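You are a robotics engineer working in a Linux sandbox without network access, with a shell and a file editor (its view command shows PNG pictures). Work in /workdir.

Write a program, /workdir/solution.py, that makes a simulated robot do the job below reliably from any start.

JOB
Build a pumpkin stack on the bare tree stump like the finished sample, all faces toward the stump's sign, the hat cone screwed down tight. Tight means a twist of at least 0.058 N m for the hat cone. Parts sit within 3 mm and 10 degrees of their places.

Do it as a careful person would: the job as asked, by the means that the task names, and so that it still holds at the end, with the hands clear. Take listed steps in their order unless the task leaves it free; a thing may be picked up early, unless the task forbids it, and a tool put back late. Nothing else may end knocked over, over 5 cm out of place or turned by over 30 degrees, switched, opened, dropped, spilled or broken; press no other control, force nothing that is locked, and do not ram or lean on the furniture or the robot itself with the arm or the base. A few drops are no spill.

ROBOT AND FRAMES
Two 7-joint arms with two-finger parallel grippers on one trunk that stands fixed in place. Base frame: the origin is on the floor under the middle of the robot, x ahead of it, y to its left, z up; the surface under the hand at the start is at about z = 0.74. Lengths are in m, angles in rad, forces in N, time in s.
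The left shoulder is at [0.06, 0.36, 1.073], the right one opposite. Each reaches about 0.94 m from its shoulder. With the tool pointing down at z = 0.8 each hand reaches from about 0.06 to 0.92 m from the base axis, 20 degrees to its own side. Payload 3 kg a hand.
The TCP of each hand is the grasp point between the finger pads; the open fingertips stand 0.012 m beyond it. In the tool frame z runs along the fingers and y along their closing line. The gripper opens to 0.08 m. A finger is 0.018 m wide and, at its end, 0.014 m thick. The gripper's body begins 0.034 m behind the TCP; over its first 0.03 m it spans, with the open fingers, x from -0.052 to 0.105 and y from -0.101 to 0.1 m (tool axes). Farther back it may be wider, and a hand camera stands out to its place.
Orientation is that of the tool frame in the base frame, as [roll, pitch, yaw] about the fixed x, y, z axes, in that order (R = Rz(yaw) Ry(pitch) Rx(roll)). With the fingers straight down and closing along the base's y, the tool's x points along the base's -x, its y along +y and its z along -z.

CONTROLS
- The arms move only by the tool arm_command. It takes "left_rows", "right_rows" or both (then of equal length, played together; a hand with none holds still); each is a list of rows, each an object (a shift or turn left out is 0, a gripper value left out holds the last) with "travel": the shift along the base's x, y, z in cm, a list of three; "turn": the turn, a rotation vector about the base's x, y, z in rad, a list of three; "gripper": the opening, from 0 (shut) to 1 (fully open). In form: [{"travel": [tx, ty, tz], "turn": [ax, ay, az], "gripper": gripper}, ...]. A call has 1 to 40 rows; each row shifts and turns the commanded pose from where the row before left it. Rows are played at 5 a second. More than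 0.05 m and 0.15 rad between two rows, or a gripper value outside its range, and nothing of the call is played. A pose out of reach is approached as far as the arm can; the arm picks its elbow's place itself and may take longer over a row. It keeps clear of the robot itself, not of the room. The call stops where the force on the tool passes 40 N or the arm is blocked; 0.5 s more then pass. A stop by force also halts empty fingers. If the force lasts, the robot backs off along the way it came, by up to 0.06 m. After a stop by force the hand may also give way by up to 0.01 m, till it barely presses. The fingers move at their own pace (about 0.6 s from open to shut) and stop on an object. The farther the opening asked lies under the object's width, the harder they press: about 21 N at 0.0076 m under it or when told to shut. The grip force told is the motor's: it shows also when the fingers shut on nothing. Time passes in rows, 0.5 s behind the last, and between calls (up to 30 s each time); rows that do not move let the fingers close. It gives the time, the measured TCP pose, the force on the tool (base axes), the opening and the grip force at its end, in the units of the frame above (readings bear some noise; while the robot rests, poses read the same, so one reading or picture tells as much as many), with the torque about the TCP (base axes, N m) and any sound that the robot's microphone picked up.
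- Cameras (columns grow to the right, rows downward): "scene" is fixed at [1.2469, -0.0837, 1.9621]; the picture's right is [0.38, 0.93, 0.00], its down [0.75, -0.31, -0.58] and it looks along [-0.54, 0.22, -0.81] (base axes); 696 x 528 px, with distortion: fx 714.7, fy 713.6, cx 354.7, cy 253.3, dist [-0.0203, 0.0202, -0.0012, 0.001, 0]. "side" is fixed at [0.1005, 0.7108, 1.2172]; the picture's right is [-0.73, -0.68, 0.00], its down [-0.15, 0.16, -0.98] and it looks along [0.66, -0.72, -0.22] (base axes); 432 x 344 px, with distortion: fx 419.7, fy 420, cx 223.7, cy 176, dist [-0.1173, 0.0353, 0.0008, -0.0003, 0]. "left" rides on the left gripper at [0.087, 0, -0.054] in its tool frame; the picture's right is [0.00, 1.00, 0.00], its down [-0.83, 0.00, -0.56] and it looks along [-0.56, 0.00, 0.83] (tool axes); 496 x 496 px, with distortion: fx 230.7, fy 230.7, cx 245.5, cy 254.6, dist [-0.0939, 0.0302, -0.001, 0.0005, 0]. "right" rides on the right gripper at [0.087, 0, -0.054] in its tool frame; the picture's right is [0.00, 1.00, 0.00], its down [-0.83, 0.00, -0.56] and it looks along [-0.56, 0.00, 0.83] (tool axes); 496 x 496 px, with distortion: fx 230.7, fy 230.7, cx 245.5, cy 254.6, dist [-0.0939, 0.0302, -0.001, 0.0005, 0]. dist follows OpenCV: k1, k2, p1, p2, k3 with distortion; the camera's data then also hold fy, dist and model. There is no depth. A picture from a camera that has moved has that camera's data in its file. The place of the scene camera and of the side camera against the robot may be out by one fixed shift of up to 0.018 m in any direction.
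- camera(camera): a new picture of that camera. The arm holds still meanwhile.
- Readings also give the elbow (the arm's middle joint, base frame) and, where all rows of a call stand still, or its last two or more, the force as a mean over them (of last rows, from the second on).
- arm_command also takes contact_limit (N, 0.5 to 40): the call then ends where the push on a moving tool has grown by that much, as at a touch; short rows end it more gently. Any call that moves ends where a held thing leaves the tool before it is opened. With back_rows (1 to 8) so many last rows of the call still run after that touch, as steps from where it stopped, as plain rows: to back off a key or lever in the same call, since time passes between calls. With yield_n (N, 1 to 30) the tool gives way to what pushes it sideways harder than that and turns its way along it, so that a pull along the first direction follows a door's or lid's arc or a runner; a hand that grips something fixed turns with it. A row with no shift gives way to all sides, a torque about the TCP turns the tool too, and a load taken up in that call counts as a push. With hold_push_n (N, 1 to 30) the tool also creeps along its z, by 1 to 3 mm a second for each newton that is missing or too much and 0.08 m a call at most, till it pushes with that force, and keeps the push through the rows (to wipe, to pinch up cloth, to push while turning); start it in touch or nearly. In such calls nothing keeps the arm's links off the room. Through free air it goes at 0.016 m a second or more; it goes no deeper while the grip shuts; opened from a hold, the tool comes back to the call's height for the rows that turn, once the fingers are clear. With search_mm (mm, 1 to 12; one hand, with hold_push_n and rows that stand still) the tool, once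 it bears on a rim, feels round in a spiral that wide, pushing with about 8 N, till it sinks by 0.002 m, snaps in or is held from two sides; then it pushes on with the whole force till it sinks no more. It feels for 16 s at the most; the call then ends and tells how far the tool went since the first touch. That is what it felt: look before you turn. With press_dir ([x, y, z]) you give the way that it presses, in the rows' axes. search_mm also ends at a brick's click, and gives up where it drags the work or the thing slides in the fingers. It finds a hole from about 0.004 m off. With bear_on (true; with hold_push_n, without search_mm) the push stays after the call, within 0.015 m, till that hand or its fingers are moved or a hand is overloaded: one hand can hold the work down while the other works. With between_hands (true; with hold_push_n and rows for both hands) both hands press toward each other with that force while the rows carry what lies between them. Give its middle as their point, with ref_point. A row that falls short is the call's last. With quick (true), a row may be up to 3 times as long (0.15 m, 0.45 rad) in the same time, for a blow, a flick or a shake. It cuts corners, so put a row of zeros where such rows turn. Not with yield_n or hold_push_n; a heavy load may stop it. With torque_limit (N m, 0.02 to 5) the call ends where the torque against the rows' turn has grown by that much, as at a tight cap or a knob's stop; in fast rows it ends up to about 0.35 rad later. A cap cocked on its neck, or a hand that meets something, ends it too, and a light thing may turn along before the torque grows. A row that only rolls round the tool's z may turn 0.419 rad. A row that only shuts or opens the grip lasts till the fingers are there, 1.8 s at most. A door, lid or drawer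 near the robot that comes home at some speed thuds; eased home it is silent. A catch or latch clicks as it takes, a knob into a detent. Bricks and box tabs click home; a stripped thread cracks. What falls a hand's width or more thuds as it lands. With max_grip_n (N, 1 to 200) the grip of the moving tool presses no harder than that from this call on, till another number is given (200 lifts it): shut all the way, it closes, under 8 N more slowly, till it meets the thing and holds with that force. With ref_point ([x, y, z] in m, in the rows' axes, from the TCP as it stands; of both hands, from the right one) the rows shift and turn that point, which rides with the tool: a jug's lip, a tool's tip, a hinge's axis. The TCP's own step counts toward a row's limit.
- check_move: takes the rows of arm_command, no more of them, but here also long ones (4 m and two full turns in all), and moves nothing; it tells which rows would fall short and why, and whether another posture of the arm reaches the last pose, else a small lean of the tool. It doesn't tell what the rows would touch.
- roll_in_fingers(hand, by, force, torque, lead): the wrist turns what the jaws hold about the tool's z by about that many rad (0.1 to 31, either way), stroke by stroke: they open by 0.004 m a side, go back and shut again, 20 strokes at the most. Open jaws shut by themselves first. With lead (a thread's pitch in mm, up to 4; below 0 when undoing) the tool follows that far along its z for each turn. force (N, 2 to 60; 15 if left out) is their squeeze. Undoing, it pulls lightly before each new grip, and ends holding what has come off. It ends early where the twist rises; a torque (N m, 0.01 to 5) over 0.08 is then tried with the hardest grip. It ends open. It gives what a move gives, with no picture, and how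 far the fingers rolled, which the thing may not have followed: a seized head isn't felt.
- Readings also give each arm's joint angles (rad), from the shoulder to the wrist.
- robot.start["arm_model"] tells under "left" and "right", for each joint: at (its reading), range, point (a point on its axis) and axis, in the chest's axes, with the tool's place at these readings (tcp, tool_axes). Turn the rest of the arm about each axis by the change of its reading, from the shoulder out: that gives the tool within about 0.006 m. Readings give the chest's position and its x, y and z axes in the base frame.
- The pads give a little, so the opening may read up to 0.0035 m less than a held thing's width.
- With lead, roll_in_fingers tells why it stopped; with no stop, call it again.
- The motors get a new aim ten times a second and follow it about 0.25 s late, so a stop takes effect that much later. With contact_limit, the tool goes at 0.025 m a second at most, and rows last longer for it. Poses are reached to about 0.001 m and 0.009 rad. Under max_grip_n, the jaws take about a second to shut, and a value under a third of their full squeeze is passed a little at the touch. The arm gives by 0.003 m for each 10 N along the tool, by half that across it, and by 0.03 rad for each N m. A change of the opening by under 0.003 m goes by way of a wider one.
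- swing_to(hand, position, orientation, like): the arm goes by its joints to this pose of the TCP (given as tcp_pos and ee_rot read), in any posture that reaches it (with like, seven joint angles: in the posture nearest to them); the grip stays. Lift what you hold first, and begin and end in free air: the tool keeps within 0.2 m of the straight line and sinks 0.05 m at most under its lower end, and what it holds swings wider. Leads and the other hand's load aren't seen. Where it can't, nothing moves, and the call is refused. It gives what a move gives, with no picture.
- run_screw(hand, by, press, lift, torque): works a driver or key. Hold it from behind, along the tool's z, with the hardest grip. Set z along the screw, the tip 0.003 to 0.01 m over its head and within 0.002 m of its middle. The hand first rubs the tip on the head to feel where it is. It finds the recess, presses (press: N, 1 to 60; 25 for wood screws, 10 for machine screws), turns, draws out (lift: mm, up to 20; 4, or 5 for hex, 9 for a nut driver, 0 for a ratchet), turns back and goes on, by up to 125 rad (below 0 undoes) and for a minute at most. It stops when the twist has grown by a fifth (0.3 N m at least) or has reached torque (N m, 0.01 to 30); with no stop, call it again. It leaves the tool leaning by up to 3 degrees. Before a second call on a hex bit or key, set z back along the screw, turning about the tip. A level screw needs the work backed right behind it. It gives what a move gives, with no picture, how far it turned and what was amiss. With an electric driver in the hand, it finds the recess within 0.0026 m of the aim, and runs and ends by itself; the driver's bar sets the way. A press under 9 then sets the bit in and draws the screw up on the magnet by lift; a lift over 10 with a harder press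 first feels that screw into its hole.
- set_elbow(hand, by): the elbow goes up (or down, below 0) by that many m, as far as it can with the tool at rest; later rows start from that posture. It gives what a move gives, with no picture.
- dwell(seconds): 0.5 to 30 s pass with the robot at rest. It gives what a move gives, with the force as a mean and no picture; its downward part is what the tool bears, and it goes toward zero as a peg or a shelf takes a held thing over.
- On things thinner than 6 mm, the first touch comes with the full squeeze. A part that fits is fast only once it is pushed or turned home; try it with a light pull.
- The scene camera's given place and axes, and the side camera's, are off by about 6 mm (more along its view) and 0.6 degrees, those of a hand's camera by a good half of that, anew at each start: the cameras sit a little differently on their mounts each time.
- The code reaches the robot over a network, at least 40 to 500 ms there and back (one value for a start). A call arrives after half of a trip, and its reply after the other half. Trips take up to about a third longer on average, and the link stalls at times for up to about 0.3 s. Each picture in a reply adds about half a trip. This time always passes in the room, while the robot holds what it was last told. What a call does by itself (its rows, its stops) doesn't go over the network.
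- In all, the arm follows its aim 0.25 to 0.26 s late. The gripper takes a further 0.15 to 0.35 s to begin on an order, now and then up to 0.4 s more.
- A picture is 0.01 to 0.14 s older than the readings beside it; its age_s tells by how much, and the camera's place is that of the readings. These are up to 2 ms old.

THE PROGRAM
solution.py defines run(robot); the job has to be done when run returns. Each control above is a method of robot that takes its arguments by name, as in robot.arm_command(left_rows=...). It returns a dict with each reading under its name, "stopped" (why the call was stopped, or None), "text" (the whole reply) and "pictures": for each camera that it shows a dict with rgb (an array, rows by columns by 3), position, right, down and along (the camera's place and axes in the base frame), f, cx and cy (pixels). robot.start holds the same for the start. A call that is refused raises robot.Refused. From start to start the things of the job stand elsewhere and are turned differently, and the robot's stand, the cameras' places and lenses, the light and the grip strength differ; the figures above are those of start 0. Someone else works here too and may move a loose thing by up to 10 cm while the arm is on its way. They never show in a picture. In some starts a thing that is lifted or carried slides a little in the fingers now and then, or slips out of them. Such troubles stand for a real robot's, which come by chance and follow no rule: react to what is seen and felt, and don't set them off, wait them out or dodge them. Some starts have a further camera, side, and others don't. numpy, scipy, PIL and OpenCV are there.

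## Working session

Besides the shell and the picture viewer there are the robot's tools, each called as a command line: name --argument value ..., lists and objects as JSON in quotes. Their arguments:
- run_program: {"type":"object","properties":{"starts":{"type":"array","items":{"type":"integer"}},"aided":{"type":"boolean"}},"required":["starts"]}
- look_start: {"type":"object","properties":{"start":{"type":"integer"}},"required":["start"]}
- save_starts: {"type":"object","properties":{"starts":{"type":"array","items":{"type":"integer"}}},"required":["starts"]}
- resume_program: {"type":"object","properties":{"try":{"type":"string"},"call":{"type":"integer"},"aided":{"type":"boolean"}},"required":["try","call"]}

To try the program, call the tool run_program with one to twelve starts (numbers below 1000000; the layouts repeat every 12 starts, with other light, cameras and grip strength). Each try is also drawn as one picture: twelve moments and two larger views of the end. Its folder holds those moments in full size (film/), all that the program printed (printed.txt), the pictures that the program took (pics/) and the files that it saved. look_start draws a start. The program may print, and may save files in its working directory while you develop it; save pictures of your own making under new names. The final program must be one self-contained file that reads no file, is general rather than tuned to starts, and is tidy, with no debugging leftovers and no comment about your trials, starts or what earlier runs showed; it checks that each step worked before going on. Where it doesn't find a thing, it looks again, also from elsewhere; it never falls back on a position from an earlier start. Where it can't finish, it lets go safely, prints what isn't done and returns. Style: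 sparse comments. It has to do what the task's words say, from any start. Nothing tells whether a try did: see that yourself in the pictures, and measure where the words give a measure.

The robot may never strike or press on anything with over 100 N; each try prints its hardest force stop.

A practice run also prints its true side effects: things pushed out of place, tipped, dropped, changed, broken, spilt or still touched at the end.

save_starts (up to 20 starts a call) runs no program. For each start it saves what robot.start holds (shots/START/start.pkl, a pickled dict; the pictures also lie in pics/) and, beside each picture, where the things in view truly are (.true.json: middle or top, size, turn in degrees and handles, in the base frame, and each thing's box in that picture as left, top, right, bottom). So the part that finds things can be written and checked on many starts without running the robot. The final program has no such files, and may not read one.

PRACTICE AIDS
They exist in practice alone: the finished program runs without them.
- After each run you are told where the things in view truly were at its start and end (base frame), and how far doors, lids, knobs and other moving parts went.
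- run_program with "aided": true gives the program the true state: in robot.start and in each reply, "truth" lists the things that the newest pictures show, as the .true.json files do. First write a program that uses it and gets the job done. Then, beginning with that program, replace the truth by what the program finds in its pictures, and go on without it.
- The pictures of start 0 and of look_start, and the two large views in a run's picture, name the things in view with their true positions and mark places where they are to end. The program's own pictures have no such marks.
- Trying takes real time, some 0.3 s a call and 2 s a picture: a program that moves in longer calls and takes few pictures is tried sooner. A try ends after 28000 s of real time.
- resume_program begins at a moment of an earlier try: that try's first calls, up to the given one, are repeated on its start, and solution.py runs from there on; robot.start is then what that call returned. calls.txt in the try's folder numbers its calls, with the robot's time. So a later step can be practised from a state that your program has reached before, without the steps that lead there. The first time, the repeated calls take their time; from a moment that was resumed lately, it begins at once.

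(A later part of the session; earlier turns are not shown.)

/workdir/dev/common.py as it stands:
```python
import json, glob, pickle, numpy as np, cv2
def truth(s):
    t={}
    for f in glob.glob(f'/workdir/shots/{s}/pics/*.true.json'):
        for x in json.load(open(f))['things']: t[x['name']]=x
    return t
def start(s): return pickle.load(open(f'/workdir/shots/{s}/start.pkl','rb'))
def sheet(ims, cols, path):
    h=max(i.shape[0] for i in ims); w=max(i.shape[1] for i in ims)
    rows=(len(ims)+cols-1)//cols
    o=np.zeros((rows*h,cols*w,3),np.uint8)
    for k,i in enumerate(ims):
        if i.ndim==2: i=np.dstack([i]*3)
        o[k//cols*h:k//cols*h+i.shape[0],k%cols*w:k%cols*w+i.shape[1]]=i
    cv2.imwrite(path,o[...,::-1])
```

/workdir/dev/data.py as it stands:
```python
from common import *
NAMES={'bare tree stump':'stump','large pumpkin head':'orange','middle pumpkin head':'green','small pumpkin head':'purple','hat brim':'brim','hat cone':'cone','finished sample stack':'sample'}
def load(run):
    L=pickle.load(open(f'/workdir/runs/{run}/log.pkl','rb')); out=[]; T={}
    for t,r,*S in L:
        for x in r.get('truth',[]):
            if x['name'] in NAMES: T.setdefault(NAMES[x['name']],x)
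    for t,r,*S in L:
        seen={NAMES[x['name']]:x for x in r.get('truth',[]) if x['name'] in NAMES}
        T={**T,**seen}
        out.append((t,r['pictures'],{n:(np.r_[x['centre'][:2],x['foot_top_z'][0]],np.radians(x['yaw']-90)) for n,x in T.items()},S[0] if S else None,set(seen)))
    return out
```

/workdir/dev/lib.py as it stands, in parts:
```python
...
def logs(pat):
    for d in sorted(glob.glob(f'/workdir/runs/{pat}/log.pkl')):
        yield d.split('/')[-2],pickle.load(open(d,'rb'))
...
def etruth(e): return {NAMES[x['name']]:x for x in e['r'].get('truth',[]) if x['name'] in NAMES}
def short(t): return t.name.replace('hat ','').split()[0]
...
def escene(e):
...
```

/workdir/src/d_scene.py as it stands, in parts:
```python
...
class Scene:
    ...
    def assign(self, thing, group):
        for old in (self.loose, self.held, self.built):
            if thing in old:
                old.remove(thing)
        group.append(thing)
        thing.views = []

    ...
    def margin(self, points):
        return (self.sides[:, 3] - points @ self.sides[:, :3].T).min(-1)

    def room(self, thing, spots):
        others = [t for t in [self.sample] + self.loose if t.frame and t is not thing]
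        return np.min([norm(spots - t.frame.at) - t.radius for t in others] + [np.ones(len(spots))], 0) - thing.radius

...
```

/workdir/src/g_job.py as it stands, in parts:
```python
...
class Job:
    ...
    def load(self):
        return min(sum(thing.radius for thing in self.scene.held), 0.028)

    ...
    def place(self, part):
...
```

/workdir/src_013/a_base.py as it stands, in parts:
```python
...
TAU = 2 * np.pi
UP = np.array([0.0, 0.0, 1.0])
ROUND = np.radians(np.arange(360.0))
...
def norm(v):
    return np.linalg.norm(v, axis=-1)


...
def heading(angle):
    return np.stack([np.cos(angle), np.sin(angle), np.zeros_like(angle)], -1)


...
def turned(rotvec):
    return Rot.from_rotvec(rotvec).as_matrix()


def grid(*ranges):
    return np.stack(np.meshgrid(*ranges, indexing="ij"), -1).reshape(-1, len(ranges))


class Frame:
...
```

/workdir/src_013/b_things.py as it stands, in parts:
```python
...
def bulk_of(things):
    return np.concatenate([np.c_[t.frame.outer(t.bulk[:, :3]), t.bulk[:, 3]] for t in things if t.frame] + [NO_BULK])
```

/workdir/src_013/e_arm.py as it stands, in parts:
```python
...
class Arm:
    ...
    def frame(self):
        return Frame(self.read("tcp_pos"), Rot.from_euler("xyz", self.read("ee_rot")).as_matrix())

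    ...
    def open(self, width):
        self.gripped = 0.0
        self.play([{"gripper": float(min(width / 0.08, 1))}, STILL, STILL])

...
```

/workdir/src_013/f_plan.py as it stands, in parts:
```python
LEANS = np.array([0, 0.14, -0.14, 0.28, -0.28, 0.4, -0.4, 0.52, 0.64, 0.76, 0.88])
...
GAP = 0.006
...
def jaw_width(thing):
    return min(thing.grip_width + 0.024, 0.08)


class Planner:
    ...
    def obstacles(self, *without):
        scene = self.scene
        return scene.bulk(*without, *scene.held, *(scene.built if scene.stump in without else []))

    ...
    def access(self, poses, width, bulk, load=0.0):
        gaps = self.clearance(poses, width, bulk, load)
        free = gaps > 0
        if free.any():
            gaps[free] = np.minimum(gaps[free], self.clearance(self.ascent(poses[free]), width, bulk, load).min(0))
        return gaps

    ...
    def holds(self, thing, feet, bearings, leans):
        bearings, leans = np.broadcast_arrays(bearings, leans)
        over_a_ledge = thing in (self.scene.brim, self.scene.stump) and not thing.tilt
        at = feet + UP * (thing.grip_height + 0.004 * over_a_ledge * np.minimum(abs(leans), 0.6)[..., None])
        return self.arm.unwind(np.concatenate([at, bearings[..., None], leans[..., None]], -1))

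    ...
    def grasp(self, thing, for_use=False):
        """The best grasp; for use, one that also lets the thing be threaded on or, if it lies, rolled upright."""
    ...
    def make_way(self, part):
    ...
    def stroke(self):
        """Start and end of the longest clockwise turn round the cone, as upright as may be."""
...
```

```bash
cd /workdir; cat src/g_job.py src/z_debug.py
```

```text
DOWN = [0, 0, -1]
BEAR_DOWN = {"hold_push_n": 12, "press_dir": DOWN}
TIGHT = 2 * 0.058
THREAD_PITCH, THREAD_LENGTH = 0.001, 0.0045
ATTEMPTS = 14


def park(arm):
    arm.move(arm.unwind([*(arm.shoulder + [0.3, 0.1 * arm.shoulder[1], 0.18]), np.pi, 0]))


class Job:
    def __init__(self, robot):
        self.robot, self.scene, self.mount = robot, Scene(), np.zeros(6)
        self.arms = [Arm(robot, "left"), Arm(robot, "right")]
        self.arm = self.plan = self.hold = self.view = None
        self.done = []

    @property
    def load(self):
        return min(sum(thing.radius for thing in self.scene.held), 0.028)

    def picture(self, camera):
        return self.robot.camera(camera=camera)["pictures"][camera]

    def snap(self):
        self.view = View(self.picture(self.arm.side), self.mount, self.arm.frame(), self.arm.read("width"))
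        return self.view

    def look(self):
        view = self.snap()
        for thing in self.scene.held:
            thing.frame = view.tool @ self.hold
        self.scene.track(view)

    def go(self, pose, *without):
        """Cross over everything, see that the way down is still free, and come down with a light touch."""
        arm, plan, width = self.arm, self.plan, self.arm.read("width")
        descent = plan.ascent(pose)[::-1]
        depth = descent[0, 2] - pose[2]
        if not arm.move(*plan.route(descent[0], width, self.load), step=0.02 if self.load else 0.04):
            raise Setback("the arm was stopped on its way")
        if depth > 0.06:
            self.look()
            if plan.access(pose[None], width, plan.obstacles(*without), self.load)[0] < GAP / 3:
                raise Setback("the way down is no longer free")
        if depth > 0 and not arm.move(*descent[1:], pose, step=0.005, contact_limit=5):
            raise Setback("the hand met something on its way down")

    def overview(self, turn):
        centre, lean = self.scene.centre, 0.25 if turn else -0.15
        outward = bearing(centre - self.arm.shoulder)
        at = centre + 0.33 * UP - (0.04 if turn else 0.13) * heading(outward)
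        return self.arm.drawn_in(self.arm.unwind([*at, outward + np.pi + self.arm.mirror * turn, lean]))

    def survey(self):
        scene = self.scene
        room = grid(np.arange(0.2, 1.1, 0.005), np.arange(-0.8, 0.8, 0.005), [self.arms[0].shoulder[2] - 0.22])
        if not scene.find_roughly([View(self.robot.start["pictures"]["scene"])], room):
            for arm in self.arms:
                park(arm)
            if not scene.find_roughly([View(self.picture(camera)) for camera in self.robot.start["pictures"]], room):
                raise Setback("the parts are nowhere to be seen")
        self.arm, idle = sorted(self.arms, key=lambda arm: norm(arm.shoulder - scene.centre))
        park(idle)
        self.arm.move(self.arm.drawn_in(raised(self.arm.pose, max(scene.centre[2] + 0.3 - self.arm.pose[2], 0))))
        views, shoulders = [], np.array([arm.shoulder for arm in self.arms])
        for turn in (0, -1.3, 1.3, 0.6, -0.6, 0):
            self.arm.move(*self.arm.drawn_in(np.linspace(self.arm.pose, self.overview(turn), 6)[1:]))
            views.append(self.snap())
            if scene.find_roughly(views[-2:], patch(scene.centre, 0.33)) and len(views) > 2 and scene.find_sample(views):
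                break
        else:
            raise Setback("the sample is nowhere to be seen")
        scene.centre += (scene.sample.frame.at - scene.centre) / 3
        for _ in range(2):
            scene.find_table(views, shoulders)
        for view in views:
            scene.track(view)
        scene.calibrate()
        scene.find_table(views, shoulders)
        self.plan = Planner(self.arm, scene)

    def find(self, thing):
        turns = iter((0.1, 1.3, -1.3, 0, 2.6))
        while not thing.views:
            turn = next(turns, None)
            if turn is None:
                raise Setback(f"the {thing.name} is nowhere to be seen")
            self.go(self.overview(turn))
            self.look()
            if not thing.views:
                self.scene.lose(thing)
        self.scene.refine(thing)

    def look_at(self, things, bearings, weights):
        """Look at the first thing's sides, with the other things in the picture too."""
        thing, eye = things[0], self.view.tool.inverse() @ self.view.eye
        out = heading(thing.frame.yaw + np.asarray(bearings))
        points = thing.frame.at + 0.95 * thing.radius * out + 0.6 * thing.height * UP
        pose = self.plan.viewpoint(eye, things, points, unit(out + 0.15 * UP), weights, self.arm.read("width"), self.load)
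        self.go(self.overview(0) if pose is None else pose)
        self.look()

    def study(self, thing, looks):
        """Find the thing and look at the sides not yet seen until its front is known."""
        self.find(thing)
        for _ in range(looks):
            if thing.front_known and len(thing.views) > thing.fallen:
                break
            sides, bulk = ROUND[::30], self.scene.bulk(thing)
            out = heading(thing.frame.yaw + sides)
            points = thing.frame.at + thing.radius * out + UP * thing.height / 2
            seen = sum(sharpness(view.eye.at, points, out) * view.sees(points, bulk) for view in thing.views)
            self.look_at([thing], sides, np.exp(-8 * seen))
            self.find(thing)

    def study_stump(self):
        self.study(self.scene.stump, 6)
        if not self.scene.stump.front_known:
            raise Setback("the stump's sign is nowhere to be seen")

    def pick(self, thing, grasp):
        arm, scene = self.arm, self.scene
        planned, state = thing.frame, (thing.tilt, thing.front_known)
        if abs(arm.read("width") - jaw_width(thing)) > 0.004:
            arm.open(jaw_width(thing))
        self.go(arm.drawn_in(raised(grasp, 0.05)), thing)
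        self.look()
        if self.view not in thing.views or norm(thing.frame.at - planned.at) > 0.01:
            raise Setback(f"the {thing.name} is not where it was")
        scene.refine(thing)
        scene.calibrate()
        turn = wrap(thing.frame.yaw - planned.yaw, TAU / (4 if thing.tilt else len(thing.twins)))
        if state != (thing.tilt, thing.front_known) or abs(turn) > 0.3:
            raise Setback(f"the {thing.name} lies otherwise than it seemed")
        grasp = grasp + np.r_[thing.frame.at - planned.at, 0, 0]
        if self.plan.clearance(grasp, jaw_width(thing), self.plan.obstacles(thing)) < GAP / 3:
            raise Setback(f"the way to the {thing.name} is no longer free")
        if not arm.settle(grasp, 0.03):
            raise Setback(f"the hand met something at the {thing.name}")
        thing.views = []
        if not arm.shut_on(thing.grip_width):
            raise Setback(f"the fingers missed the {thing.name}")
        self.hold = arm.frame().inverse() @ thing.frame
        self.hold.at[1] -= self.hold.outer(UP * thing.grip_height)[1]
        scene.assign(thing, scene.held)
        thing.fallen = bool(thing.tilt)

    def holding_at(self, frame):
        return self.arm.unwind(pose_of(frame @ self.hold.inverse()))

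    def let_go(self, thing, group):
        self.scene.assign(thing, group)
        self.arm.open(jaw_width(thing))
        self.arm.move(*self.plan.ascent(self.arm.pose), step=0.02)

    def set_down(self, thing, place):
        arm, low = self.arm, self.holding_at(place)
        if thing is self.scene.stump:
            arm.move(raised(arm.pose, 0.012), step=0.004)
            arm.move(raised(low, 0.012), step=0.005, contact_limit=6)
        else:
            self.go(arm.drawn_in(raised(low, 0.015)))
        arm.move(raised(arm.pose, low[2] - 0.001 - arm.pose[2]), step=0.003, contact_limit=4)
        thing.frame = Frame([*(arm.frame() @ self.hold).at[:2], self.scene.centre[2]], place.axes)
        self.let_go(thing, self.scene.loose)

    def roll_upright(self, part):
        """Lean the hand over, then roll the part on the table like a wheel between the fingers."""
        arm, start = self.arm, self.plan.rolling_start(part)
        self.go(raised(start, 0.025))
        arm.move(raised(start, -0.006), step=0.003, contact_limit=3)
        standing = self.scene.centre[2] + max(min(part.height, 2 * part.radius) / 2, LOWEST_GRIP) + 0.002
        way = np.clip((part.tilt - ROLL_LEAN + LEANS.min()) * part.radius * 1.4, 0.01, ROLL_LENGTH)
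        for _ in range(round(way / 0.01)):
            arm.move(arm.pose - np.r_[0.01 * heading(start[3]), 0, 0], step=0.002, hold_push_n=6, press_dir=DOWN)
            if arm.pose[2] < standing:
                break
        self.let_go(part, self.scene.loose)
        self.scene.lose(part)

    def line_up(self, part):
        """Bring the part over the post; return the pose that would hold it at its seat."""
        stump, arrived = self.scene.stump, None
        for _ in range(5):
            self.study_stump()
            poses = np.array([self.holding_at(stump.frame @ Frame(UP * part.seat).facing(twin)) for twin in part.twins])
            if arrived is not None and (abs(poses - arrived) < [0.006] * 3 + [0.2] * 2).all(1).any():
                return poses[np.argmin(norm(poses - arrived))]
            costs = self.plan.threading_cost(part, poses) + 0.1 * abs(poses[:, 3] - self.arm.pose[3])
            if not np.isfinite(costs).any():
                break
            arrived = poses[np.argmin(costs)]
            self.go(self.arm.drawn_in(raised(arrived, STUD_TOP + 0.025 - part.seat)))
            self.look()
            hold, middle = in_hand(part, self.view, self.hold), UP * part.height / 2
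            if 0.002 < norm(hold.outer(middle) - self.hold.outer(middle)) < 0.015:
                self.hold = hold
        self.put_away(part)
        raise Setback(f"the {part.name} cannot be brought over the post in this grip")

    def put_away(self, thing):
        thing.frame = self.arm.frame() @ self.hold
        places = self.plan.places(thing, self.holding_at(thing.frame.facing(thing.frame.yaw)))
        if not places:
            raise Setback(f"there is no room to set the {thing.name} down")
        self.set_down(thing, places[0])

    def thread(self, part):
        arm, scene = self.arm, self.scene
        seated = self.line_up(part)
        bottom = max(scene.centre[2] + STUD_TOP - FINGER_DEPTH, seated[2])
        entered = seated[2] + (THREAD_LENGTH + 0.002 if part is scene.cone else POST_TOP - 0.005 - part.seat)
        scene.stump.views = []
        arm.settle(raised(seated, STUD_TOP + 0.003 - part.seat))
        for twist in (0, 0.05, -0.1, 0.15, -0.2):
            if twist:
                arm.move(arm.pose + [0, 0, 0.002, twist, 0], step=0.002, contact_limit=5)
            arm.move(raised(arm.pose, bottom - arm.pose[2]), step=0.003, contact_limit=3)
            if arm.pose[2] > entered:
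                arm.play([STILL] * 3, hold_push_n=4, search_mm=3, press_dir=DOWN)
            if arm.pose[2] < entered:
                break
        else:
            raise Setback(f"the {part.name} does not go onto the post")
        arm.move(raised(arm.pose, min(bottom - arm.pose[2], 0)), step=0.003, contact_limit=4)
        self.look()
        if not scene.stump.views or norm((scene.stump.frame.at - arm.pose[:3])[:2]) > 0.025:
            raise Setback(f"the stump is no longer under the {part.name}")
        self.let_go(part, scene.built)

    def inspect(self, part, highest=0.003):
        """Look whether the part sits at its seat; if it is not on the stack, it counts as lost."""
        scene = self.scene
        part.lay(0)
        scene.assign(part, scene.built)
        for side in (0, 1.2, -1.2):
            part.frame = scene.stump.frame @ Frame(UP * part.seat)
            self.look_at([part, scene.stump], side + np.array([-0.5, 0, 0.5]), 1)
            self.find(scene.stump)
            if -0.008 < scene.height_off_seat(part, self.view) < highest:
                return True
        scene.lose(part)
        return False

    def tighten(self, end):
        """Turn on in small steps, since a fast turn overstates the twist."""
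        arm, twists = self.arm, [0] * 5
        arm.play([STILL] * 8, bear_on=True, **BEAR_DOWN)
        while np.mean(twists[-5:]) < TIGHT and arm.pose[3] > end[3] and len(twists) < 45:
            twists.append(arm.twist(0.02))
        return np.mean(twists[-5:]) >= TIGHT

    def turn_cone(self, end):
        arm = self.arm
        for _ in range(4):
            if arm.pose[3] < end[3] or arm.move(np.r_[arm.pose[:3], end[3:]], torque_limit=TIGHT, **BEAR_DOWN):
                break
            if self.tighten(end):
                return True
        return False

    def screw(self):
        arm, stump, cone = self.arm, self.scene.stump, self.scene.cone
        planned = self.plan.stroke()
        arm.open(jaw_width(cone))
        self.go(arm.drawn_in(raised(planned[0], 0.05)), stump)
        self.look()
        self.find(stump)
        shift = stump.frame.at[:2] - planned[0, :2]
        if norm(shift) > 0.01 or norm(arm.pose[3:] - planned[0, 3:]) > 0.05:
            raise Setback("the stump is not where it was")
        start, end = planned + [*shift, THREAD_LENGTH + 0.0005, 0, 0]
        stump.views = []
        for sunk in np.arange(0, 1.8 * THREAD_LENGTH, THREAD_PITCH * (start[3] - end[3]) / TAU):
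            if not arm.settle(raised(start, -min(sunk, THREAD_LENGTH - 0.001))) and arm.pose[2] > start[2] + 0.004:
                raise Setback("the hand met something at the hat cone")
            if not arm.shut_on(cone.grip_width):
                raise Setback("the fingers missed the hat cone")
            tight = self.turn_cone(end)
            arm.open(jaw_width(cone))
            arm.move(raised(arm.pose, 0.018))
            if tight:
                return
            arm.move(np.r_[arm.pose[:3], start[3:]])
        raise Setback("the hat cone does not tighten")

    def advance(self, part):
        """Take the next step with the part; True once it is seen to be in its place."""
        scene = self.scene
        if part in scene.loose and part.fallen and not part.frame:
            self.go(self.overview(-0.6))
            self.look()
        if part in scene.built or part.fallen and not part.frame:
            if self.inspect(part, 0.003 + THREAD_LENGTH * (part is scene.cone)):
                if part is scene.cone:
                    self.screw()
                    return self.inspect(part)
                return True
        if part in scene.loose:
            self.study_stump()
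            self.study(part, 4)
            self.study_stump()
            grasp = self.plan.grasp(part, for_use=True) if part.front_known else None
            if grasp is None:
                thing, grasp, place = self.plan.make_way(part)
                self.pick(thing, grasp)
                self.set_down(thing, place)
                return False
            self.pick(part, grasp)
        if part.tilt:
            self.roll_upright(part)
        else:
            self.thread(part)
        return False

    def recover(self, part=None):
        """Get the hand free and high, with nothing in it but the part, and look the table over."""
        arm, scene = self.arm, self.scene
        if scene.held and not arm.gripped:
            scene.lose(scene.held[0])
        if scene.held and part not in scene.held:
            self.put_away(scene.held[0])
        if not scene.held:
            arm.open(arm.read("width") + 0.016)
        self.go(self.overview(0.1))
        self.look()

    def place(self, part):
        troubled = False
        for _ in range(ATTEMPTS):
            try:
                if troubled:
                    self.recover(part)
                troubled = False
                if self.advance(part):
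                    return
            except Setback as setback:
                print(f"Setback: {setback}.")
                troubled = True
        raise Setback(f"the {part.name} could not be put in its place")

    def build(self):
        self.survey()
        for part in self.scene.parts:
            self.place(part)
            if not self.scene.faces_sign(part, self.view):
                raise Setback(f"the {part.name} does not face the sign")
            self.done.append(part)

    def withdraw(self):
        for thing in list(self.scene.held):
            if self.arm.gripped:
                self.put_away(thing)
        if self.arm.gripped:
            self.arm.open(self.arm.read("width") + 0.02)
        self.arm.move(*self.plan.ascent(self.arm.pose), step=0.02)
        self.go(self.overview(0))


def run(robot):
    job = Job(robot)
    try:
        job.build()
    except Setback as setback:
        missing = ", ".join(part.name for part in job.scene.parts if part not in job.done)
        print(f"Not done: {missing} ({setback}).")
    try:
        if job.plan:
            job.withdraw()
    except Setback as setback:
        print(f"The hand could not withdraw fully: {setback}.")


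import pickle, traceback, time
_run = run
_N = {'bare tree stump':'stump','large pumpkin head':'orange','middle pumpkin head':'green','small pumpkin head':'purple','hat brim':'brim','hat cone':'cone','finished sample stack':'sample'}
def _n(t): return t.name.replace('hat ','').split()[0]
class _Spy:
    def __init__(s, r): s.r=r; s.log=[]; s.T={}; s.t=0; s.f=open('notes.txt','w'); s.n=0; s.job=None
    def note(s,*a): print(f'[{s.n} {s.t:.0f}s]',*a,file=s.f,flush=True)
    def __getattr__(s, k):
        v=getattr(s.r,k)
        if k in('start','Refused'): return v
        def call(**kw):
            s.n+=1
            r=v(**kw); j=s.job; s.t=r.get('clock',s.t)
            s.T.update({_N[x['name']]:x for x in r.get('truth',[]) if x['name'] in _N})
            e=dict(n=s.n,k=k,kw=kw,r=r)
            if k=='camera' and j and j.arm and kw['camera']==j.arm.side:
                e.update(state=j.arm.state,mount=j.mount.copy(),held=[_n(t) for t in j.scene.held],built=[_n(t) for t in j.scene.built],hold=j.hold and (j.hold.at.copy(),j.hold.axes),level=j.scene.centre[2],frames={_n(t):t.frame and (t.frame.at,t.frame.axes) for t in [j.scene.stump,j.scene.sample]+j.scene.parts},sides=j.scene.sides,wall=j.scene.wall,centre=j.scene.centre.copy())
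            s.log.append(e)
            if k!='camera' and (r['stopped'] or 'hold_push_n' in kw or 'reach' in r['text'] or 'sound' in r['text'].lower()):
                side=j.arm.side if j.arm else 'left'
                s.note('  call',{a:b for a,b in kw.items() if 'rows' not in a and a!='press_dir'},'z',r[side+'_tcp_pos'][2],'F',r[side+'_force'],'M',r[side+'_moment'][2],'|',r['stopped'],'|',r['text'].split('clock')[0][:300].replace('\n',' '),[l for l in r['text'].split('\n') if 'sound' in l.lower()])
            return r
        return call
def _err(spy,t):
    x=spy.T.get(_n(t))
    if not t.frame: return f'{_n(t)} none'
    if not x: return f'{_n(t)} {t.frame.at.round(4)} {np.degrees(t.frame.yaw):.1f} tilt {np.degrees(t.tilt):.0f} {t.front_known} v{len(t.views)}'
    c=t.frame.outer(UP*(.079 if t.name=='stump' else t.height/2))
    return f"{_n(t)} err {((c-x['centre'])*1e3).round(1)} yaw {np.degrees(wrap(t.frame.yaw-np.radians(x['yaw']-90),TAU/len(t.twins))):.1f} tilt {np.degrees(t.tilt):.0f}/{x['tilt']} {t.front_known} v{len(t.views)}"
def run(robot):
    np.set_printoptions(suppress=True,precision=4,linewidth=200,legacy='1.25')
    spy=_Spy(robot)
    def wrapm(c,name,after=None,before=True):
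        f=getattr(c,name,None)
        if f is None: return
        def g(self,*a,**k):
            if c is Job: spy.job=self
            if before: spy.note(name,*[getattr(x,'name',x.at if isinstance(x,Frame) else x) for x in a])
            o=f(self,*a,**k)
            if after: after(self,o,*a)
            return o
        setattr(c,name,g)
    for n in ('survey','pick','set_down','thread','inspect','screw','recover','place','roll_upright','tighten','put_away','withdraw'): wrapm(Job,n)
    wrapm(Job,'let_go',lambda j,o,*a:spy.note('let_go'),False)
    wrapm(Job,'look',lambda j,o:spy.note('  look',j.arm.pose.round(2),*[_err(spy,t)+f' w {j.arm.read("width")} hold {j.hold.at}' for t in j.scene.held],''.join(_n(t)[0] if t.views else _n(t)[0].upper() for t in j.scene.loose if not t.views or t.views==[j.view])),False)
    wrapm(Scene,'refine',lambda s,o,t:spy.note('    ',_err(spy,t)),False)
    wrapm(Scene,'height_off_seat',lambda s,o,t,v:spy.note('     seat',_n(t),round(o*1e3,1),'paint',round(v.paint_share(t,t.frame.at,t.frame.axes,60),2)),False)
    wrapm(Scene,'find_sample',lambda s,o,v:spy.note('     find_sample',o),False)
    wrapm(Arm,'twist',lambda s,o,a:print(f'{o*100:.0f}',end=' ',file=spy.f),False)
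    wrapm(Arm,'settle',lambda s,o,g,*a:spy.note('     settle',o,((s.unwind(pose_of(s.frame()))-g)*1e3).round(1)),False)
    wrapm(Scene,'calibrate',lambda s,o:spy.note('    cal',(spy.job.mount*1e3).round(1),s.centre),False)
    wrapm(Setback,'__init__',lambda s,o,*a:spy.note('SETBACK',*a),False)
    ih=globals()['in_hand']
    def ih2(p,v,h):
        o=ih(p,v,h); c=UP*p.height/2
        spy.note('     in_hand',((o.outer(c)-h.outer(c))*1e3).round(1),np.degrees(Rot.from_matrix(o.axes@h.axes.T).as_rotvec()).round(1),_err(spy,p)); return o
    globals()['in_hand']=ih2
    globals()['note']=spy.note
    try: _run(spy)
    except BaseException: spy.note(traceback.format_exc()); print(traceback.format_exc()[-500:])
    print('t',round(spy.t),'calls',spy.n,'cpu',round(time.process_time()))
    pickle.dump(spy.log,open('log.pkl','wb'))
```

```bash
cd /workdir; cat dev/lib.py dev/ed.py dev/t12.py res.py show.sh calls.py; ls dev runs | head -150
```

```text
import glob
for _f in sorted(glob.glob('/workdir/src/[a-y]_*.py')): exec(compile(open(_f).read(),_f,'exec'))
from data import load,NAMES
from common import truth,start,sheet,pickle
np.set_printoptions(suppress=True,linewidth=200)
def hview(l,mount):
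    side,p=list(l[1].items())[0]; S=l[3]
    return View(p,mount,Frame(S[side+'_tcp_pos'],Rot.from_euler('xyz',S[side+'_ee_rot']).as_matrix()),S[side+'_width'])
def logs(pat):
    for d in sorted(glob.glob(f'/workdir/runs/{pat}/log.pkl')):
        yield d.split('/')[-2],pickle.load(open(d,'rb'))
def eview(e):
    side=e['kw']['camera']; S=e['state']
    return View(e['r']['pictures'][side],e['mount'].copy(),Frame(S[side+'_tcp_pos'],Rot.from_euler('xyz',S[side+'_ee_rot']).as_matrix()),S[side+'_width'])
def etruth(e): return {NAMES[x['name']]:x for x in e['r'].get('truth',[]) if x['name'] in NAMES}
def short(t): return t.name.replace('hat ','').split()[0]
def tscene(e,T=None):
    """scene from truth"""
    T=T or etruth(e); sc=Scene()
    for t in list(sc.loose)+[sc.sample]:
        x=T.get(short(t))
        if x: t.frame=Frame(np.array(x['centre'])-UP*{'stump':.079,'sample':.099}.get(t.name,t.height/2)).facing(np.radians(x['yaw']-90))
        if short(t) in e['held']: sc.assign(t,sc.held)
        if short(t) in e['built']: sc.assign(t,sc.built)
    return sc
class FakeRobot:
    def __init__(s,side,state=None):
        s.start=dict(start(0))
        if state: s.start.update({k:v for k,v in state.items() if k.startswith(side)})
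def escene(e):
    sc=Scene(); v=eview(e)
    for t in list(sc.loose)+[sc.sample]:
        f=e['frames'][short(t)]; t.frame=f and Frame(*f); t.front_known=True
        if short(t) in e['held']: sc.assign(t,sc.held); t.frame=v.tool@Frame(*e['hold'])
        if short(t) in e['built']: sc.assign(t,sc.built)
    sc.sides,sc.wall,sc.centre=e['sides'],e['wall'],e['centre'].copy()
    sp=patch(sc.centre,0.3); sc.spots=sp[sc.margin(sp)>0]
    side=e['kw']['camera']; arm=Arm(FakeRobot(side,e['state']),side)
    return sc,v,Planner(arm,sc)
def sub(f,a,b):
    f='/workdir/src/'+f+'.py'; s=open(f).read(); assert s.count(a)==1,(f,a,s.count(a)); open(f,'w').write(s.replace(a,b))
from lib import *
for run,n,k,tilt in (('013_start36',37,0,0),('013_start38',30,0,TAU/4)):
  for name,L in logs(run):
    e=[e for e in L if 'frames' in e and e['n']>n][0]
    sc,v,P=escene(e); part=sc.parts[k]; st=sc.stump.frame; part.lay(tilt)
    print(name,e['n'],st.at,np.degrees(st.yaw),part.frame.at,np.degrees(part.frame.yaw),sc.sample.frame.at,sc.wall,etruth(e)[short(part)])
    for lean in sorted(LEANS)+[1.0,1.15]:
        poses=P.holds(part,part.frame.at,ROUND[::10],lean)
        r=P.arm.reaches(poses); far=np.array([[9,9,9,0]]); w=P.clearance(poses,jaw_width(part),far); c=P.clearance(poses,jaw_width(part),P.obstacles(part)); a=P.access(poses,jaw_width(part),P.obstacles(part),.028); a2=P.access(poses,jaw_width(part),far,.028)
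        print(f'{lean:5.2f}',''.join('r' if not r[i] else 'w' if w[i]<GAP else 'o' if c[i]<GAP else 'A' if a2[i]<GAP else 'a' if a[i]<GAP else '#' for i in range(36)))
import pickle,sys,glob,re,numpy as np
for d in sorted(glob.glob(f'/workdir/runs/{sys.argv[1]}_*'),key=lambda d:int(d.split('start')[1])):
    N=open(d+'/notes.txt').read()
    print(d.split('/')[-1],'search',N.count('search_mm'),'seat',re.findall(r'seat \w+ (\S+)',N),'tighten',N.count('] tighten'),'set_down',re.findall(r'set_down (\w+)',N),re.findall(r'\[(\d+) \S+ SETBACK (.{0,40})',N),'CRASH' if 'Trace' in N else '')
    for m in re.findall(r'\n((?:-?\d+ )+)\[',N): print('    ',m)
# usage: show.sh run [pattern]
sed -E 's/; the commanded pose is now the measured one//g; s/\| stopped in row [0-9]+ \((left|right) hand\): ([^|]*)\|.*/| \2/' runs/$1/notes.txt | grep -E "${2:-.}" | cut -c1-${3:-190}
import pickle,sys,numpy as np
np.set_printoptions(suppress=True,precision=4,linewidth=200)
L=pickle.load(open(f'runs/{sys.argv[1]}/log.pkl','rb')); side=[e for e in L if 'state' in e][0]['kw']['camera']
for e in L[int(sys.argv[2])-1:int(sys.argv[3])]:
    r=e['r']
    if e['k']=='camera': print(e['n'],'pic',[(x['name'][-12:],x['centre'],x['yaw'],x['tilt']) for x in r.get('truth',[]) if len(sys.argv)>4 and any(w in x['name'] for w in sys.argv[4:])]); continue
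    rows=e['kw'].get(side+'_rows',[])
    print(e['n'],r['clock'],len(rows),(10*np.sum([x.get('travel',[0,0,0]) for x in rows],0)).round(1),np.sum([x.get('turn',[0,0,0]) for x in rows],0).round(3),[round(x['gripper'],2) for x in rows if 'gripper' in x][:2],[k[:6] for k in e['kw'] if 'rows' not in k],r[side+'_tcp_pos'],r[side+'_ee_rot'],r[side+'_width'],r[side+'_force'],r[side+'_moment'][2],(r['stopped'] or '')[:25])
dev:
a.png
b.png
c.png
col.py
common.py
data.py
ed.py
head.py
lib.py
motion.py
mounts008.pkl
moves.py
o.png
o5.txt
proto.py
proto2.py
skins.pkl
t1.py
t10.py
t11.py
t12.py
t13.py
t13b.py
t14.pkl
t14.py
t15.py
t2.py
t3.py
t4.py
t5.py
t6.py
t7.py
t8.py
t9.py
tt.pkl
tw.py
v1.py
v2.py
v3.py
v4.py
v5.py
v6.py
v7.py
wrist.py
x_drop.py

runs:
002_start3
003_start3
004_start3
005_start3
006_start0
006_start1
006_start10
006_start11
006_start2
006_start3
006_start4
006_start5
006_start6
006_start7
006_start8
006_start9
007_start0
007_start3
007_start8
008_start0
008_start1
008_start10
008_start11
008_start2
008_start3
008_start4
008_start5
008_start6
008_start7
008_start8
008_start9
009_start2
010_start2
011_start14
011_start15
011_start16
011_start17
011_start19
011_start23
012_start24
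012_start25
012_start26
012_start27
012_start28
012_start29
012_start30
012_start31
012_start32
012_start33
012_start34
012_start35
013_start36
013_start37
013_start38
013_start39
013_start40
013_start41
013_start42
013_start43
013_start44
013_start45
013_start46
013_start47
```

```bash
cd /workdir; cat dev/moves.py; cd dev; python moves.py 2>&1 | tail -70
```

```text
from lib import *
import sys
for pat in sys.argv[1:]:
  for name,L in logs(pat):
    last={}; hand=set(); sides=None
    for e in L:
        if e['k']!='camera': 
            if e['r'].get('stopped') and 'left the tool' in e['r']['stopped']: print(name,e['n'],'SLIP',[e['r'][s+'_tcp_pos'] for s in('left','right') if s+'_rows' in e['kw']])
            continue
        T=etruth(e); hand|=set(e.get('held',[]))
        for k,x in T.items():
            c=np.array(x['centre'])
            if k in last and norm(c-last[k][0])>0.015 and c[2]<0.965 and (k=='stump' or c[2]<0.92) and k not in e.get('held',[]):
                m=[round(float(s[3]-s[:3]@c),3) for s in e['sides']] if e.get('sides') is not None else None
                print(name,e['n'],k,'held before' if k in hand else '',last[k][0],c,round(norm(c-last[k][0]),3),'turn',x['yaw']-last[k][1],'tilt',x['tilt'],'edge',m and min(m))
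            last[k]=c,x['yaw']
```

```bash
cd /workdir/dev; cat > mc.py <<'E'
from lib import *
import sys,time,os
if not os.path.exists('lay.pkl'):
    out=[]
    for name,L in list(logs('012_*'))+list(logs('013_*')):
        es=[e for e in L if 'frames' in e and e['sides'] is not None]
        e=dict(es[0]); T={}
        for x in L[:e['n']]:
            for k,v in etruth(x).items(): T.setdefault(k,v)
        e['frames']={k:(np.r_[x['centre'][:2],e['centre'][2]],turned(UP*np.radians(x['yaw']-90))) for k,x in T.items()}
        if len(T)==7: out.append((name,e))
    pickle.dump(out,open('lay.pkl','wb'))
LAY=pickle.load(open('lay.pkl','rb'))
def simulate(sc,P):
    steps=[]; home=sc.stump.frame.at
    for part in sc.parts:
        for _ in range(5):
            if P.grasp(part,True) is not None: break
            try: thing,g,place=P.make_way(part)
            except Setback as s: return steps+['FAIL '+short(part)]
            steps.append(short(thing)+(f'{norm(place.at-home)*100:.0f}' if thing is sc.stump else '')); thing.frame=place
        else: return steps+['LOOP '+short(part)]
        sc.assign(part,sc.built)
    try: s=P.stroke(); 
    except Setback: return steps+['FAIL stroke']
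    if s[0,3]-s[1,3]<1.2 or abs(s[0,4])>.3: steps.append(f'stroke {s[0,3]-s[1,3]:.1f} lean {s[0,4]}')
    return steps
def case(seed):
    R=np.random.default_rng(seed); name,e=LAY[seed%len(LAY)]
    sc,v,P=escene(e); t=sc.loose[R.integers(6)]
    for _ in range(1000):
        at=t.frame.at+heading(R.uniform(0,TAU))*R.uniform(.03,.1)
        if sc.margin(at)>max(.026,t.radius) and sc.room(t,at[None])[0]>0.003: break
    t.frame=Frame(at,t.frame.axes)
    return name,sc,P,t
if __name__=='__main__':
  for seed in eval(sys.argv[1]):
    t0=time.time(); name,sc,P,t=case(seed); at=t.frame.at; room=sc.room(t,at[None])[0]
    s=simulate(sc,P)
    print(seed,name,short(t),at[:2].round(3),'wall %.3f room %.3f'%(sc.wall[3]-sc.wall[:3]@at,room),s,f'{time.time()-t0:.0f}s',flush=True)
E
export OMP_NUM_THREADS=1 OPENBLAS_NUM_THREADS=1; python mc.py 'range(1)'; (python mc.py 'range(0,150)' > m1.txt & python mc.py 'range(150,300)' > m2.txt; wait); cat m1.txt m2.txt | grep -E 'FAIL|LOOP|stroke'; cat m1.txt m2.txt | grep -oE "stump[0-9]+" | sort | uniq -c
```

```text
0 012_start24 cone [0.818 0.156] wall 0.263 room 0.029 ['stump5'] 4s
32 012_start32 cone [0.812 0.377] wall 0.157 room 0.007 ['FAIL cone'] 1s
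40 013_start40 purple [0.903 0.174] wall 0.133 room 0.027 ['FAIL purple'] 4s
55 012_start31 cone [0.949 0.216] wall 0.071 room 0.089 ['FAIL cone'] 4s
62 013_start38 green [ 0.523 -0.507] wall 0.275 room 0.004 ['FAIL green'] 1s
67 013_start43 brim [0.876 0.318] wall 0.056 room 0.039 ['FAIL brim'] 1s
72 012_start24 cone [0.882 0.176] wall 0.204 room 0.003 ['FAIL orange'] 0s
120 012_start24 orange [0.947 0.234] wall 0.118 room 0.124 ['FAIL orange'] 3s
136 013_start40 cone [0.937 0.251] wall 0.054 room 0.116 ['FAIL cone'] 1s
144 012_start24 orange [0.949 0.236] wall 0.114 room 0.127 ['FAIL orange'] 3s
151 012_start31 brim [0.807 0.212] wall 0.176 room 0.005 ['FAIL purple'] 1s
166 013_start46 cone [ 0.696 -0.184] wall 0.157 room 0.008 ['FAIL cone'] 2s
177 012_start33 brim [0.851 0.385] wall 0.078 room 0.028 ['FAIL brim'] 4s
189 013_start45 green [0.766 0.163] wall 0.290 room 0.006 ['FAIL green'] 1s
202 012_start34 orange [ 0.502 -0.193] wall 0.348 room 0.004 ['FAIL orange'] 1s
212 013_start44 stump [0.833 0.335] wall 0.172 room 0.010 ['stroke 1.1 lean 0.14'] 2s
237 013_start45 brim [0.917 0.341] wall 0.058 room 0.107 ['FAIL brim'] 4s
275 012_start35 orange [ 0.443 -0.237] wall 0.359 room 0.004 ['FAIL orange'] 1s
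285 013_start45 brim [0.929 0.334] wall 0.055 room 0.121 ['FAIL brim'] 4s
      2 stump1
      1 stump10
     24 stump2
     44 stump3
      4 stump4
      5 stump5
      3 stump6
      3 stump7
      1 stump8
      2 stump9
```

```bash
cd /workdir/dev; python moves.py '008*' '012*' '013*' 2>&1 | grep -v 'held before' | cut -c1-150
```

```text
008_start1 59 purple  [0.729 0.057 0.894] [0.813 0.099 0.894] 0.094 turn 1.0 tilt 0 edge None
008_start10 12 stump  [ 0.529 -0.333  0.959] [ 0.489 -0.389  0.963] 0.069 turn 1.0 tilt 5 edge None
008_start10 26 SLIP [[0.5683, -0.2176, 1.0369]]
008_start3 25 orange  [ 0.572 -0.22   0.9  ] [ 0.501 -0.188  0.9  ] 0.078 turn 0.0 tilt 0 edge None
012_start24 36 stump  [0.744 0.213 0.959] [0.745 0.244 0.959] 0.031 turn 0.0 tilt 0 edge 0.162
012_start24 129 SLIP [[0.5886, 0.2777, 1.0606]]
012_start25 19 SLIP [[0.6573, 0.3443, 1.0344]]
012_start25 148 stump  [0.738 0.267 0.959] [0.711 0.269 0.959] 0.027 turn 0.0 tilt 0 edge 0.155
012_start26 46 green  [ 0.464 -0.477  0.897] [ 0.482 -0.501  0.897] 0.03 turn 358.0 tilt 0 edge 0.039
012_start27 45 green  [ 0.652 -0.257  0.897] [ 0.564 -0.213  0.897] 0.098 turn 3.0 tilt 0 edge 0.058
012_start28 17 orange  [0.636 0.362 0.9  ] [0.586 0.318 0.9  ] 0.067 turn -8.0 tilt 0 edge 0.031
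012_start29 16 stump  [ 0.541 -0.318  0.959] [ 0.6   -0.339  0.959] 0.063 turn 1.0 tilt 0 edge 0.158
012_start31 12 stump  [0.646 0.158 0.959] [0.683 0.109 0.959] 0.061 turn 0.0 tilt 0 edge 0.072
012_start32 19 SLIP [[0.6492, 0.372, 1.0371]]
012_start32 22 orange  [0.649 0.371 0.9  ] [0.649 0.419 0.9  ] 0.048 turn 5.0 tilt 0 edge 0.009
012_start32 616 SLIP [[0.8523, 0.2741, 1.0378]]
012_start32 619 stump  [0.851 0.273 0.959] [0.864 0.255 0.959] 0.022 turn -42.0 tilt 0 edge 0.112
012_start33 74 purple  [0.585 0.263 0.894] [0.655 0.306 0.894] 0.082 turn 3.0 tilt 0 edge 0.142
012_start33 141 stump  [0.748 0.257 0.959] [0.716 0.285 0.959] 0.043 turn -1.0 tilt 0 edge 0.171
012_start34 16 stump  [ 0.529 -0.333  0.959] [ 0.504 -0.422  0.959] 0.092 turn -2.0 tilt 0 edge 0.072
012_start35 126 SLIP [[0.4956, -0.4361, 1.0353]]
013_start36 24 stump  [0.744 0.213 0.959] [0.729 0.244 0.959] 0.034 turn 0.0 tilt 0 edge 0.147
013_start36 30 orange  [0.902 0.217 0.9  ] [0.944 0.273 0.9  ] 0.07 turn 0.0 tilt 0 edge 0.065
013_start37 143 stump  [0.738 0.267 0.959] [0.709 0.266 0.959] 0.029 turn -1.0 tilt 0 edge 0.149
013_start38 23 SLIP [[0.5653, -0.2527, 1.1297]]
013_start38 26 orange  [ 0.592 -0.215  0.9  ] [ 0.592 -0.231  0.908] 0.018 turn 38.0 tilt 90 edge 0.074
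013_start40 110 brim  [0.716 0.258 0.887] [0.697 0.311 0.887] 0.056 turn -1.0 tilt 0 edge 0.116
013_start41 46 green  [ 0.45  -0.433  0.897] [ 0.491 -0.407  0.897] 0.049 turn -3.0 tilt 0 edge 0.09
013_start42 21 orange  [0.836 0.228 0.9  ] [0.839 0.166 0.9  ] 0.062 turn -5.0 tilt 0 edge 0.065
013_start43 138 stump  [0.646 0.158 0.959] [0.63  0.142 0.959] 0.023 turn 0.0 tilt 0 edge 0.058
013_start45 27 SLIP [[0.6511, 0.3497, 1.0124]]
013_start45 130 stump  [0.746 0.258 0.959] [0.716 0.274 0.959] 0.034 turn -1.0 tilt 0 edge 0.162
013_start46 47 green  [ 0.655 -0.32   0.897] [ 0.745 -0.308  0.897] 0.091 turn -8.0 tilt 0 edge 0.085
013_start47 153 cone  [ 0.424 -0.279  0.905] [ 0.419 -0.373  0.905] 0.094 turn 4.0 tilt 0 edge 0.026
```

```bash
cd /workdir/dev; cat > mc2.py <<'E'
from mc import *
import lib
for seed,k in eval(sys.argv[1]):
    name,sc,P,t=case(seed); part=[p for p in sc.parts if short(p)==k][0]
    for p in sc.parts[:sc.parts.index(part)]: sc.assign(p,sc.built)
    poses=P.holds(part,part.frame.at,*grid(ROUND[::5],LEANS).T); far=np.array([[9,9,9,0]])
    near=sorted([o for o in sc.loose+[sc.sample] if o is not part],key=lambda o:norm(o.frame.at-part.frame.at)-o.radius)[0]
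    r=[]
    for bulk,load in ((far,0),(bulk_of([sc.sample]),0),(P.obstacles(part,sc.stump),0),(P.obstacles(part),0),(P.obstacles(part),min(part.radius,.028))):
        a=P.access(poses,jaw_width(part),bulk,load); r.append(f'{a.max()*1e3:.0f}({(a>GAP).sum()})')
    print(seed,k,'near',short(near),'%.3f'%(norm(near.frame.at-part.frame.at)-near.radius-part.radius),'free/sample/nostump/all/load',r,'stump grasp',P.grasp(sc.stump) is not None)
E
python mc2.py "[(32,'cone'),(40,'purple'),(55,'cone'),(62,'green'),(67,'brim'),(72,'orange'),(120,'orange'),(136,'cone'),(151,'purple'),(166,'cone'),(177,'brim'),(189,'green'),(202,'orange'),(237,'brim'),(275,'orange'),(285,'brim')]"
cat > mv2.py <<'E'
from lib import *
R=dict(stump=.0497,sample=.0497,orange=.0283,green=.0241,purple=.0203,brim=.028,cone=.0144)
for name,n,k in [l.split() for l in """008_start1 59 purple
008_start3 25 orange
012_start26 46 green
012_start27 45 green
012_start28 17 orange
012_start29 16 stump
012_start31 12 stump
012_start33 74 purple
012_start34 16 stump
013_start36 30 orange
013_start40 110 brim
013_start41 46 green
013_start42 21 orange
013_start46 47 green
013_start47 153 cone""".split('\n')]:
    for _,L in logs(name):
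        T={}
        for e in L[:int(n)]: T.update(etruth(e))
        print(name,k,sorted((round(float(norm(np.array(x['centre'][:2])-T[k]['centre'][:2])-R[o]-R[k]),3),o) for o,x in T.items() if o!=k and (x['centre'][2]<.92 or o in('stump','sample')))[:2])
E
python mv2.py
```

```text
32 cone near sample 0.007 free/sample/nostump/all/load ['105(419)', '9(8)', '9(8)', '-1(0)', '-1(0)'] stump grasp True
40 purple near cone 0.027 free/sample/nostump/all/load ['65(46)', '65(46)', '10(1)', '-2(0)', '-2(0)'] stump grasp True
55 cone near sample 0.180 free/sample/nostump/all/load ['18(4)', '18(4)', '18(4)', '-14(0)', '-14(0)'] stump grasp True
62 green near cone 0.004 free/sample/nostump/all/load ['147(528)', '147(528)', '27(130)', '27(130)', '3(0)'] stump grasp True
67 brim near cone 0.039 free/sample/nostump/all/load ['23(31)', '6(0)', '-4(0)', '-4(0)', '-4(0)'] stump grasp True
72 orange near cone 0.003 free/sample/nostump/all/load ['87(74)', '79(69)', '-1(0)', '-1(0)', '-1(0)'] stump grasp True
120 orange near cone 0.124 free/sample/nostump/all/load ['57(15)', '57(15)', '48(15)', '-36(0)', '-36(0)'] stump grasp True
136 cone near sample 0.149 free/sample/nostump/all/load ['0(0)', '0(0)', '0(0)', '-2(0)', '-2(0)'] stump grasp True
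151 purple near brim 0.005 free/sample/nostump/all/load ['142(515)', '80(451)', '25(198)', '25(96)', '6(0)'] stump grasp True
166 cone near sample 0.008 free/sample/nostump/all/load ['105(505)', '10(9)', '10(9)', '10(9)', '4(0)'] stump grasp True
177 brim near sample 0.028 free/sample/nostump/all/load ['39(91)', '9(14)', '9(14)', '-2(0)', '-2(0)'] stump grasp True
189 green near cone 0.006 free/sample/nostump/all/load ['147(478)', '147(478)', '29(174)', '8(6)', '4(0)'] stump grasp True
202 orange near purple 0.004 free/sample/nostump/all/load ['156(582)', '156(578)', '33(216)', '33(207)', '5(0)'] stump grasp True
237 brim near sample 0.107 free/sample/nostump/all/load ['22(11)', '22(11)', '22(11)', '-19(0)', '-19(0)'] stump grasp True
275 orange near cone 0.004 free/sample/nostump/all/load ['156(560)', '156(558)', '26(160)', '19(148)', '3(0)'] stump grasp True
285 brim near stump 0.121 free/sample/nostump/all/load ['7(6)', '7(6)', '7(6)', '-26(0)', '-26(0)'] stump grasp True
008_start1 purple [(0.116, 'stump'), (0.154, 'brim')]
008_start3 orange [(0.108, 'stump'), (0.114, 'green')]
012_start26 green [(0.036, 'cone'), (0.059, 'stump')]
012_start27 green [(0.076, 'stump'), (0.127, 'sample')]
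012_start28 orange [(0.087, 'brim'), (0.089, 'stump')]
012_start29 stump [(0.016, 'brim'), (0.056, 'sample')]
012_start31 stump [(0.019, 'green'), (0.053, 'purple')]
012_start33 purple [(0.035, 'stump'), (0.107, 'sample')]
012_start34 stump [(0.093, 'brim'), (0.108, 'green')]
013_start36 orange [(0.121, 'sample'), (0.139, 'stump')]
013_start40 brim [(0.015, 'sample'), (0.087, 'stump')]
013_start41 green [(0.027, 'stump'), (0.03, 'brim')]
013_start42 orange [(0.022, 'brim'), (0.116, 'cone')]
013_start46 green [(0.01, 'sample'), (0.064, 'cone')]
013_start47 cone [(0.037, 'stump'), (0.258, 'sample')]
```

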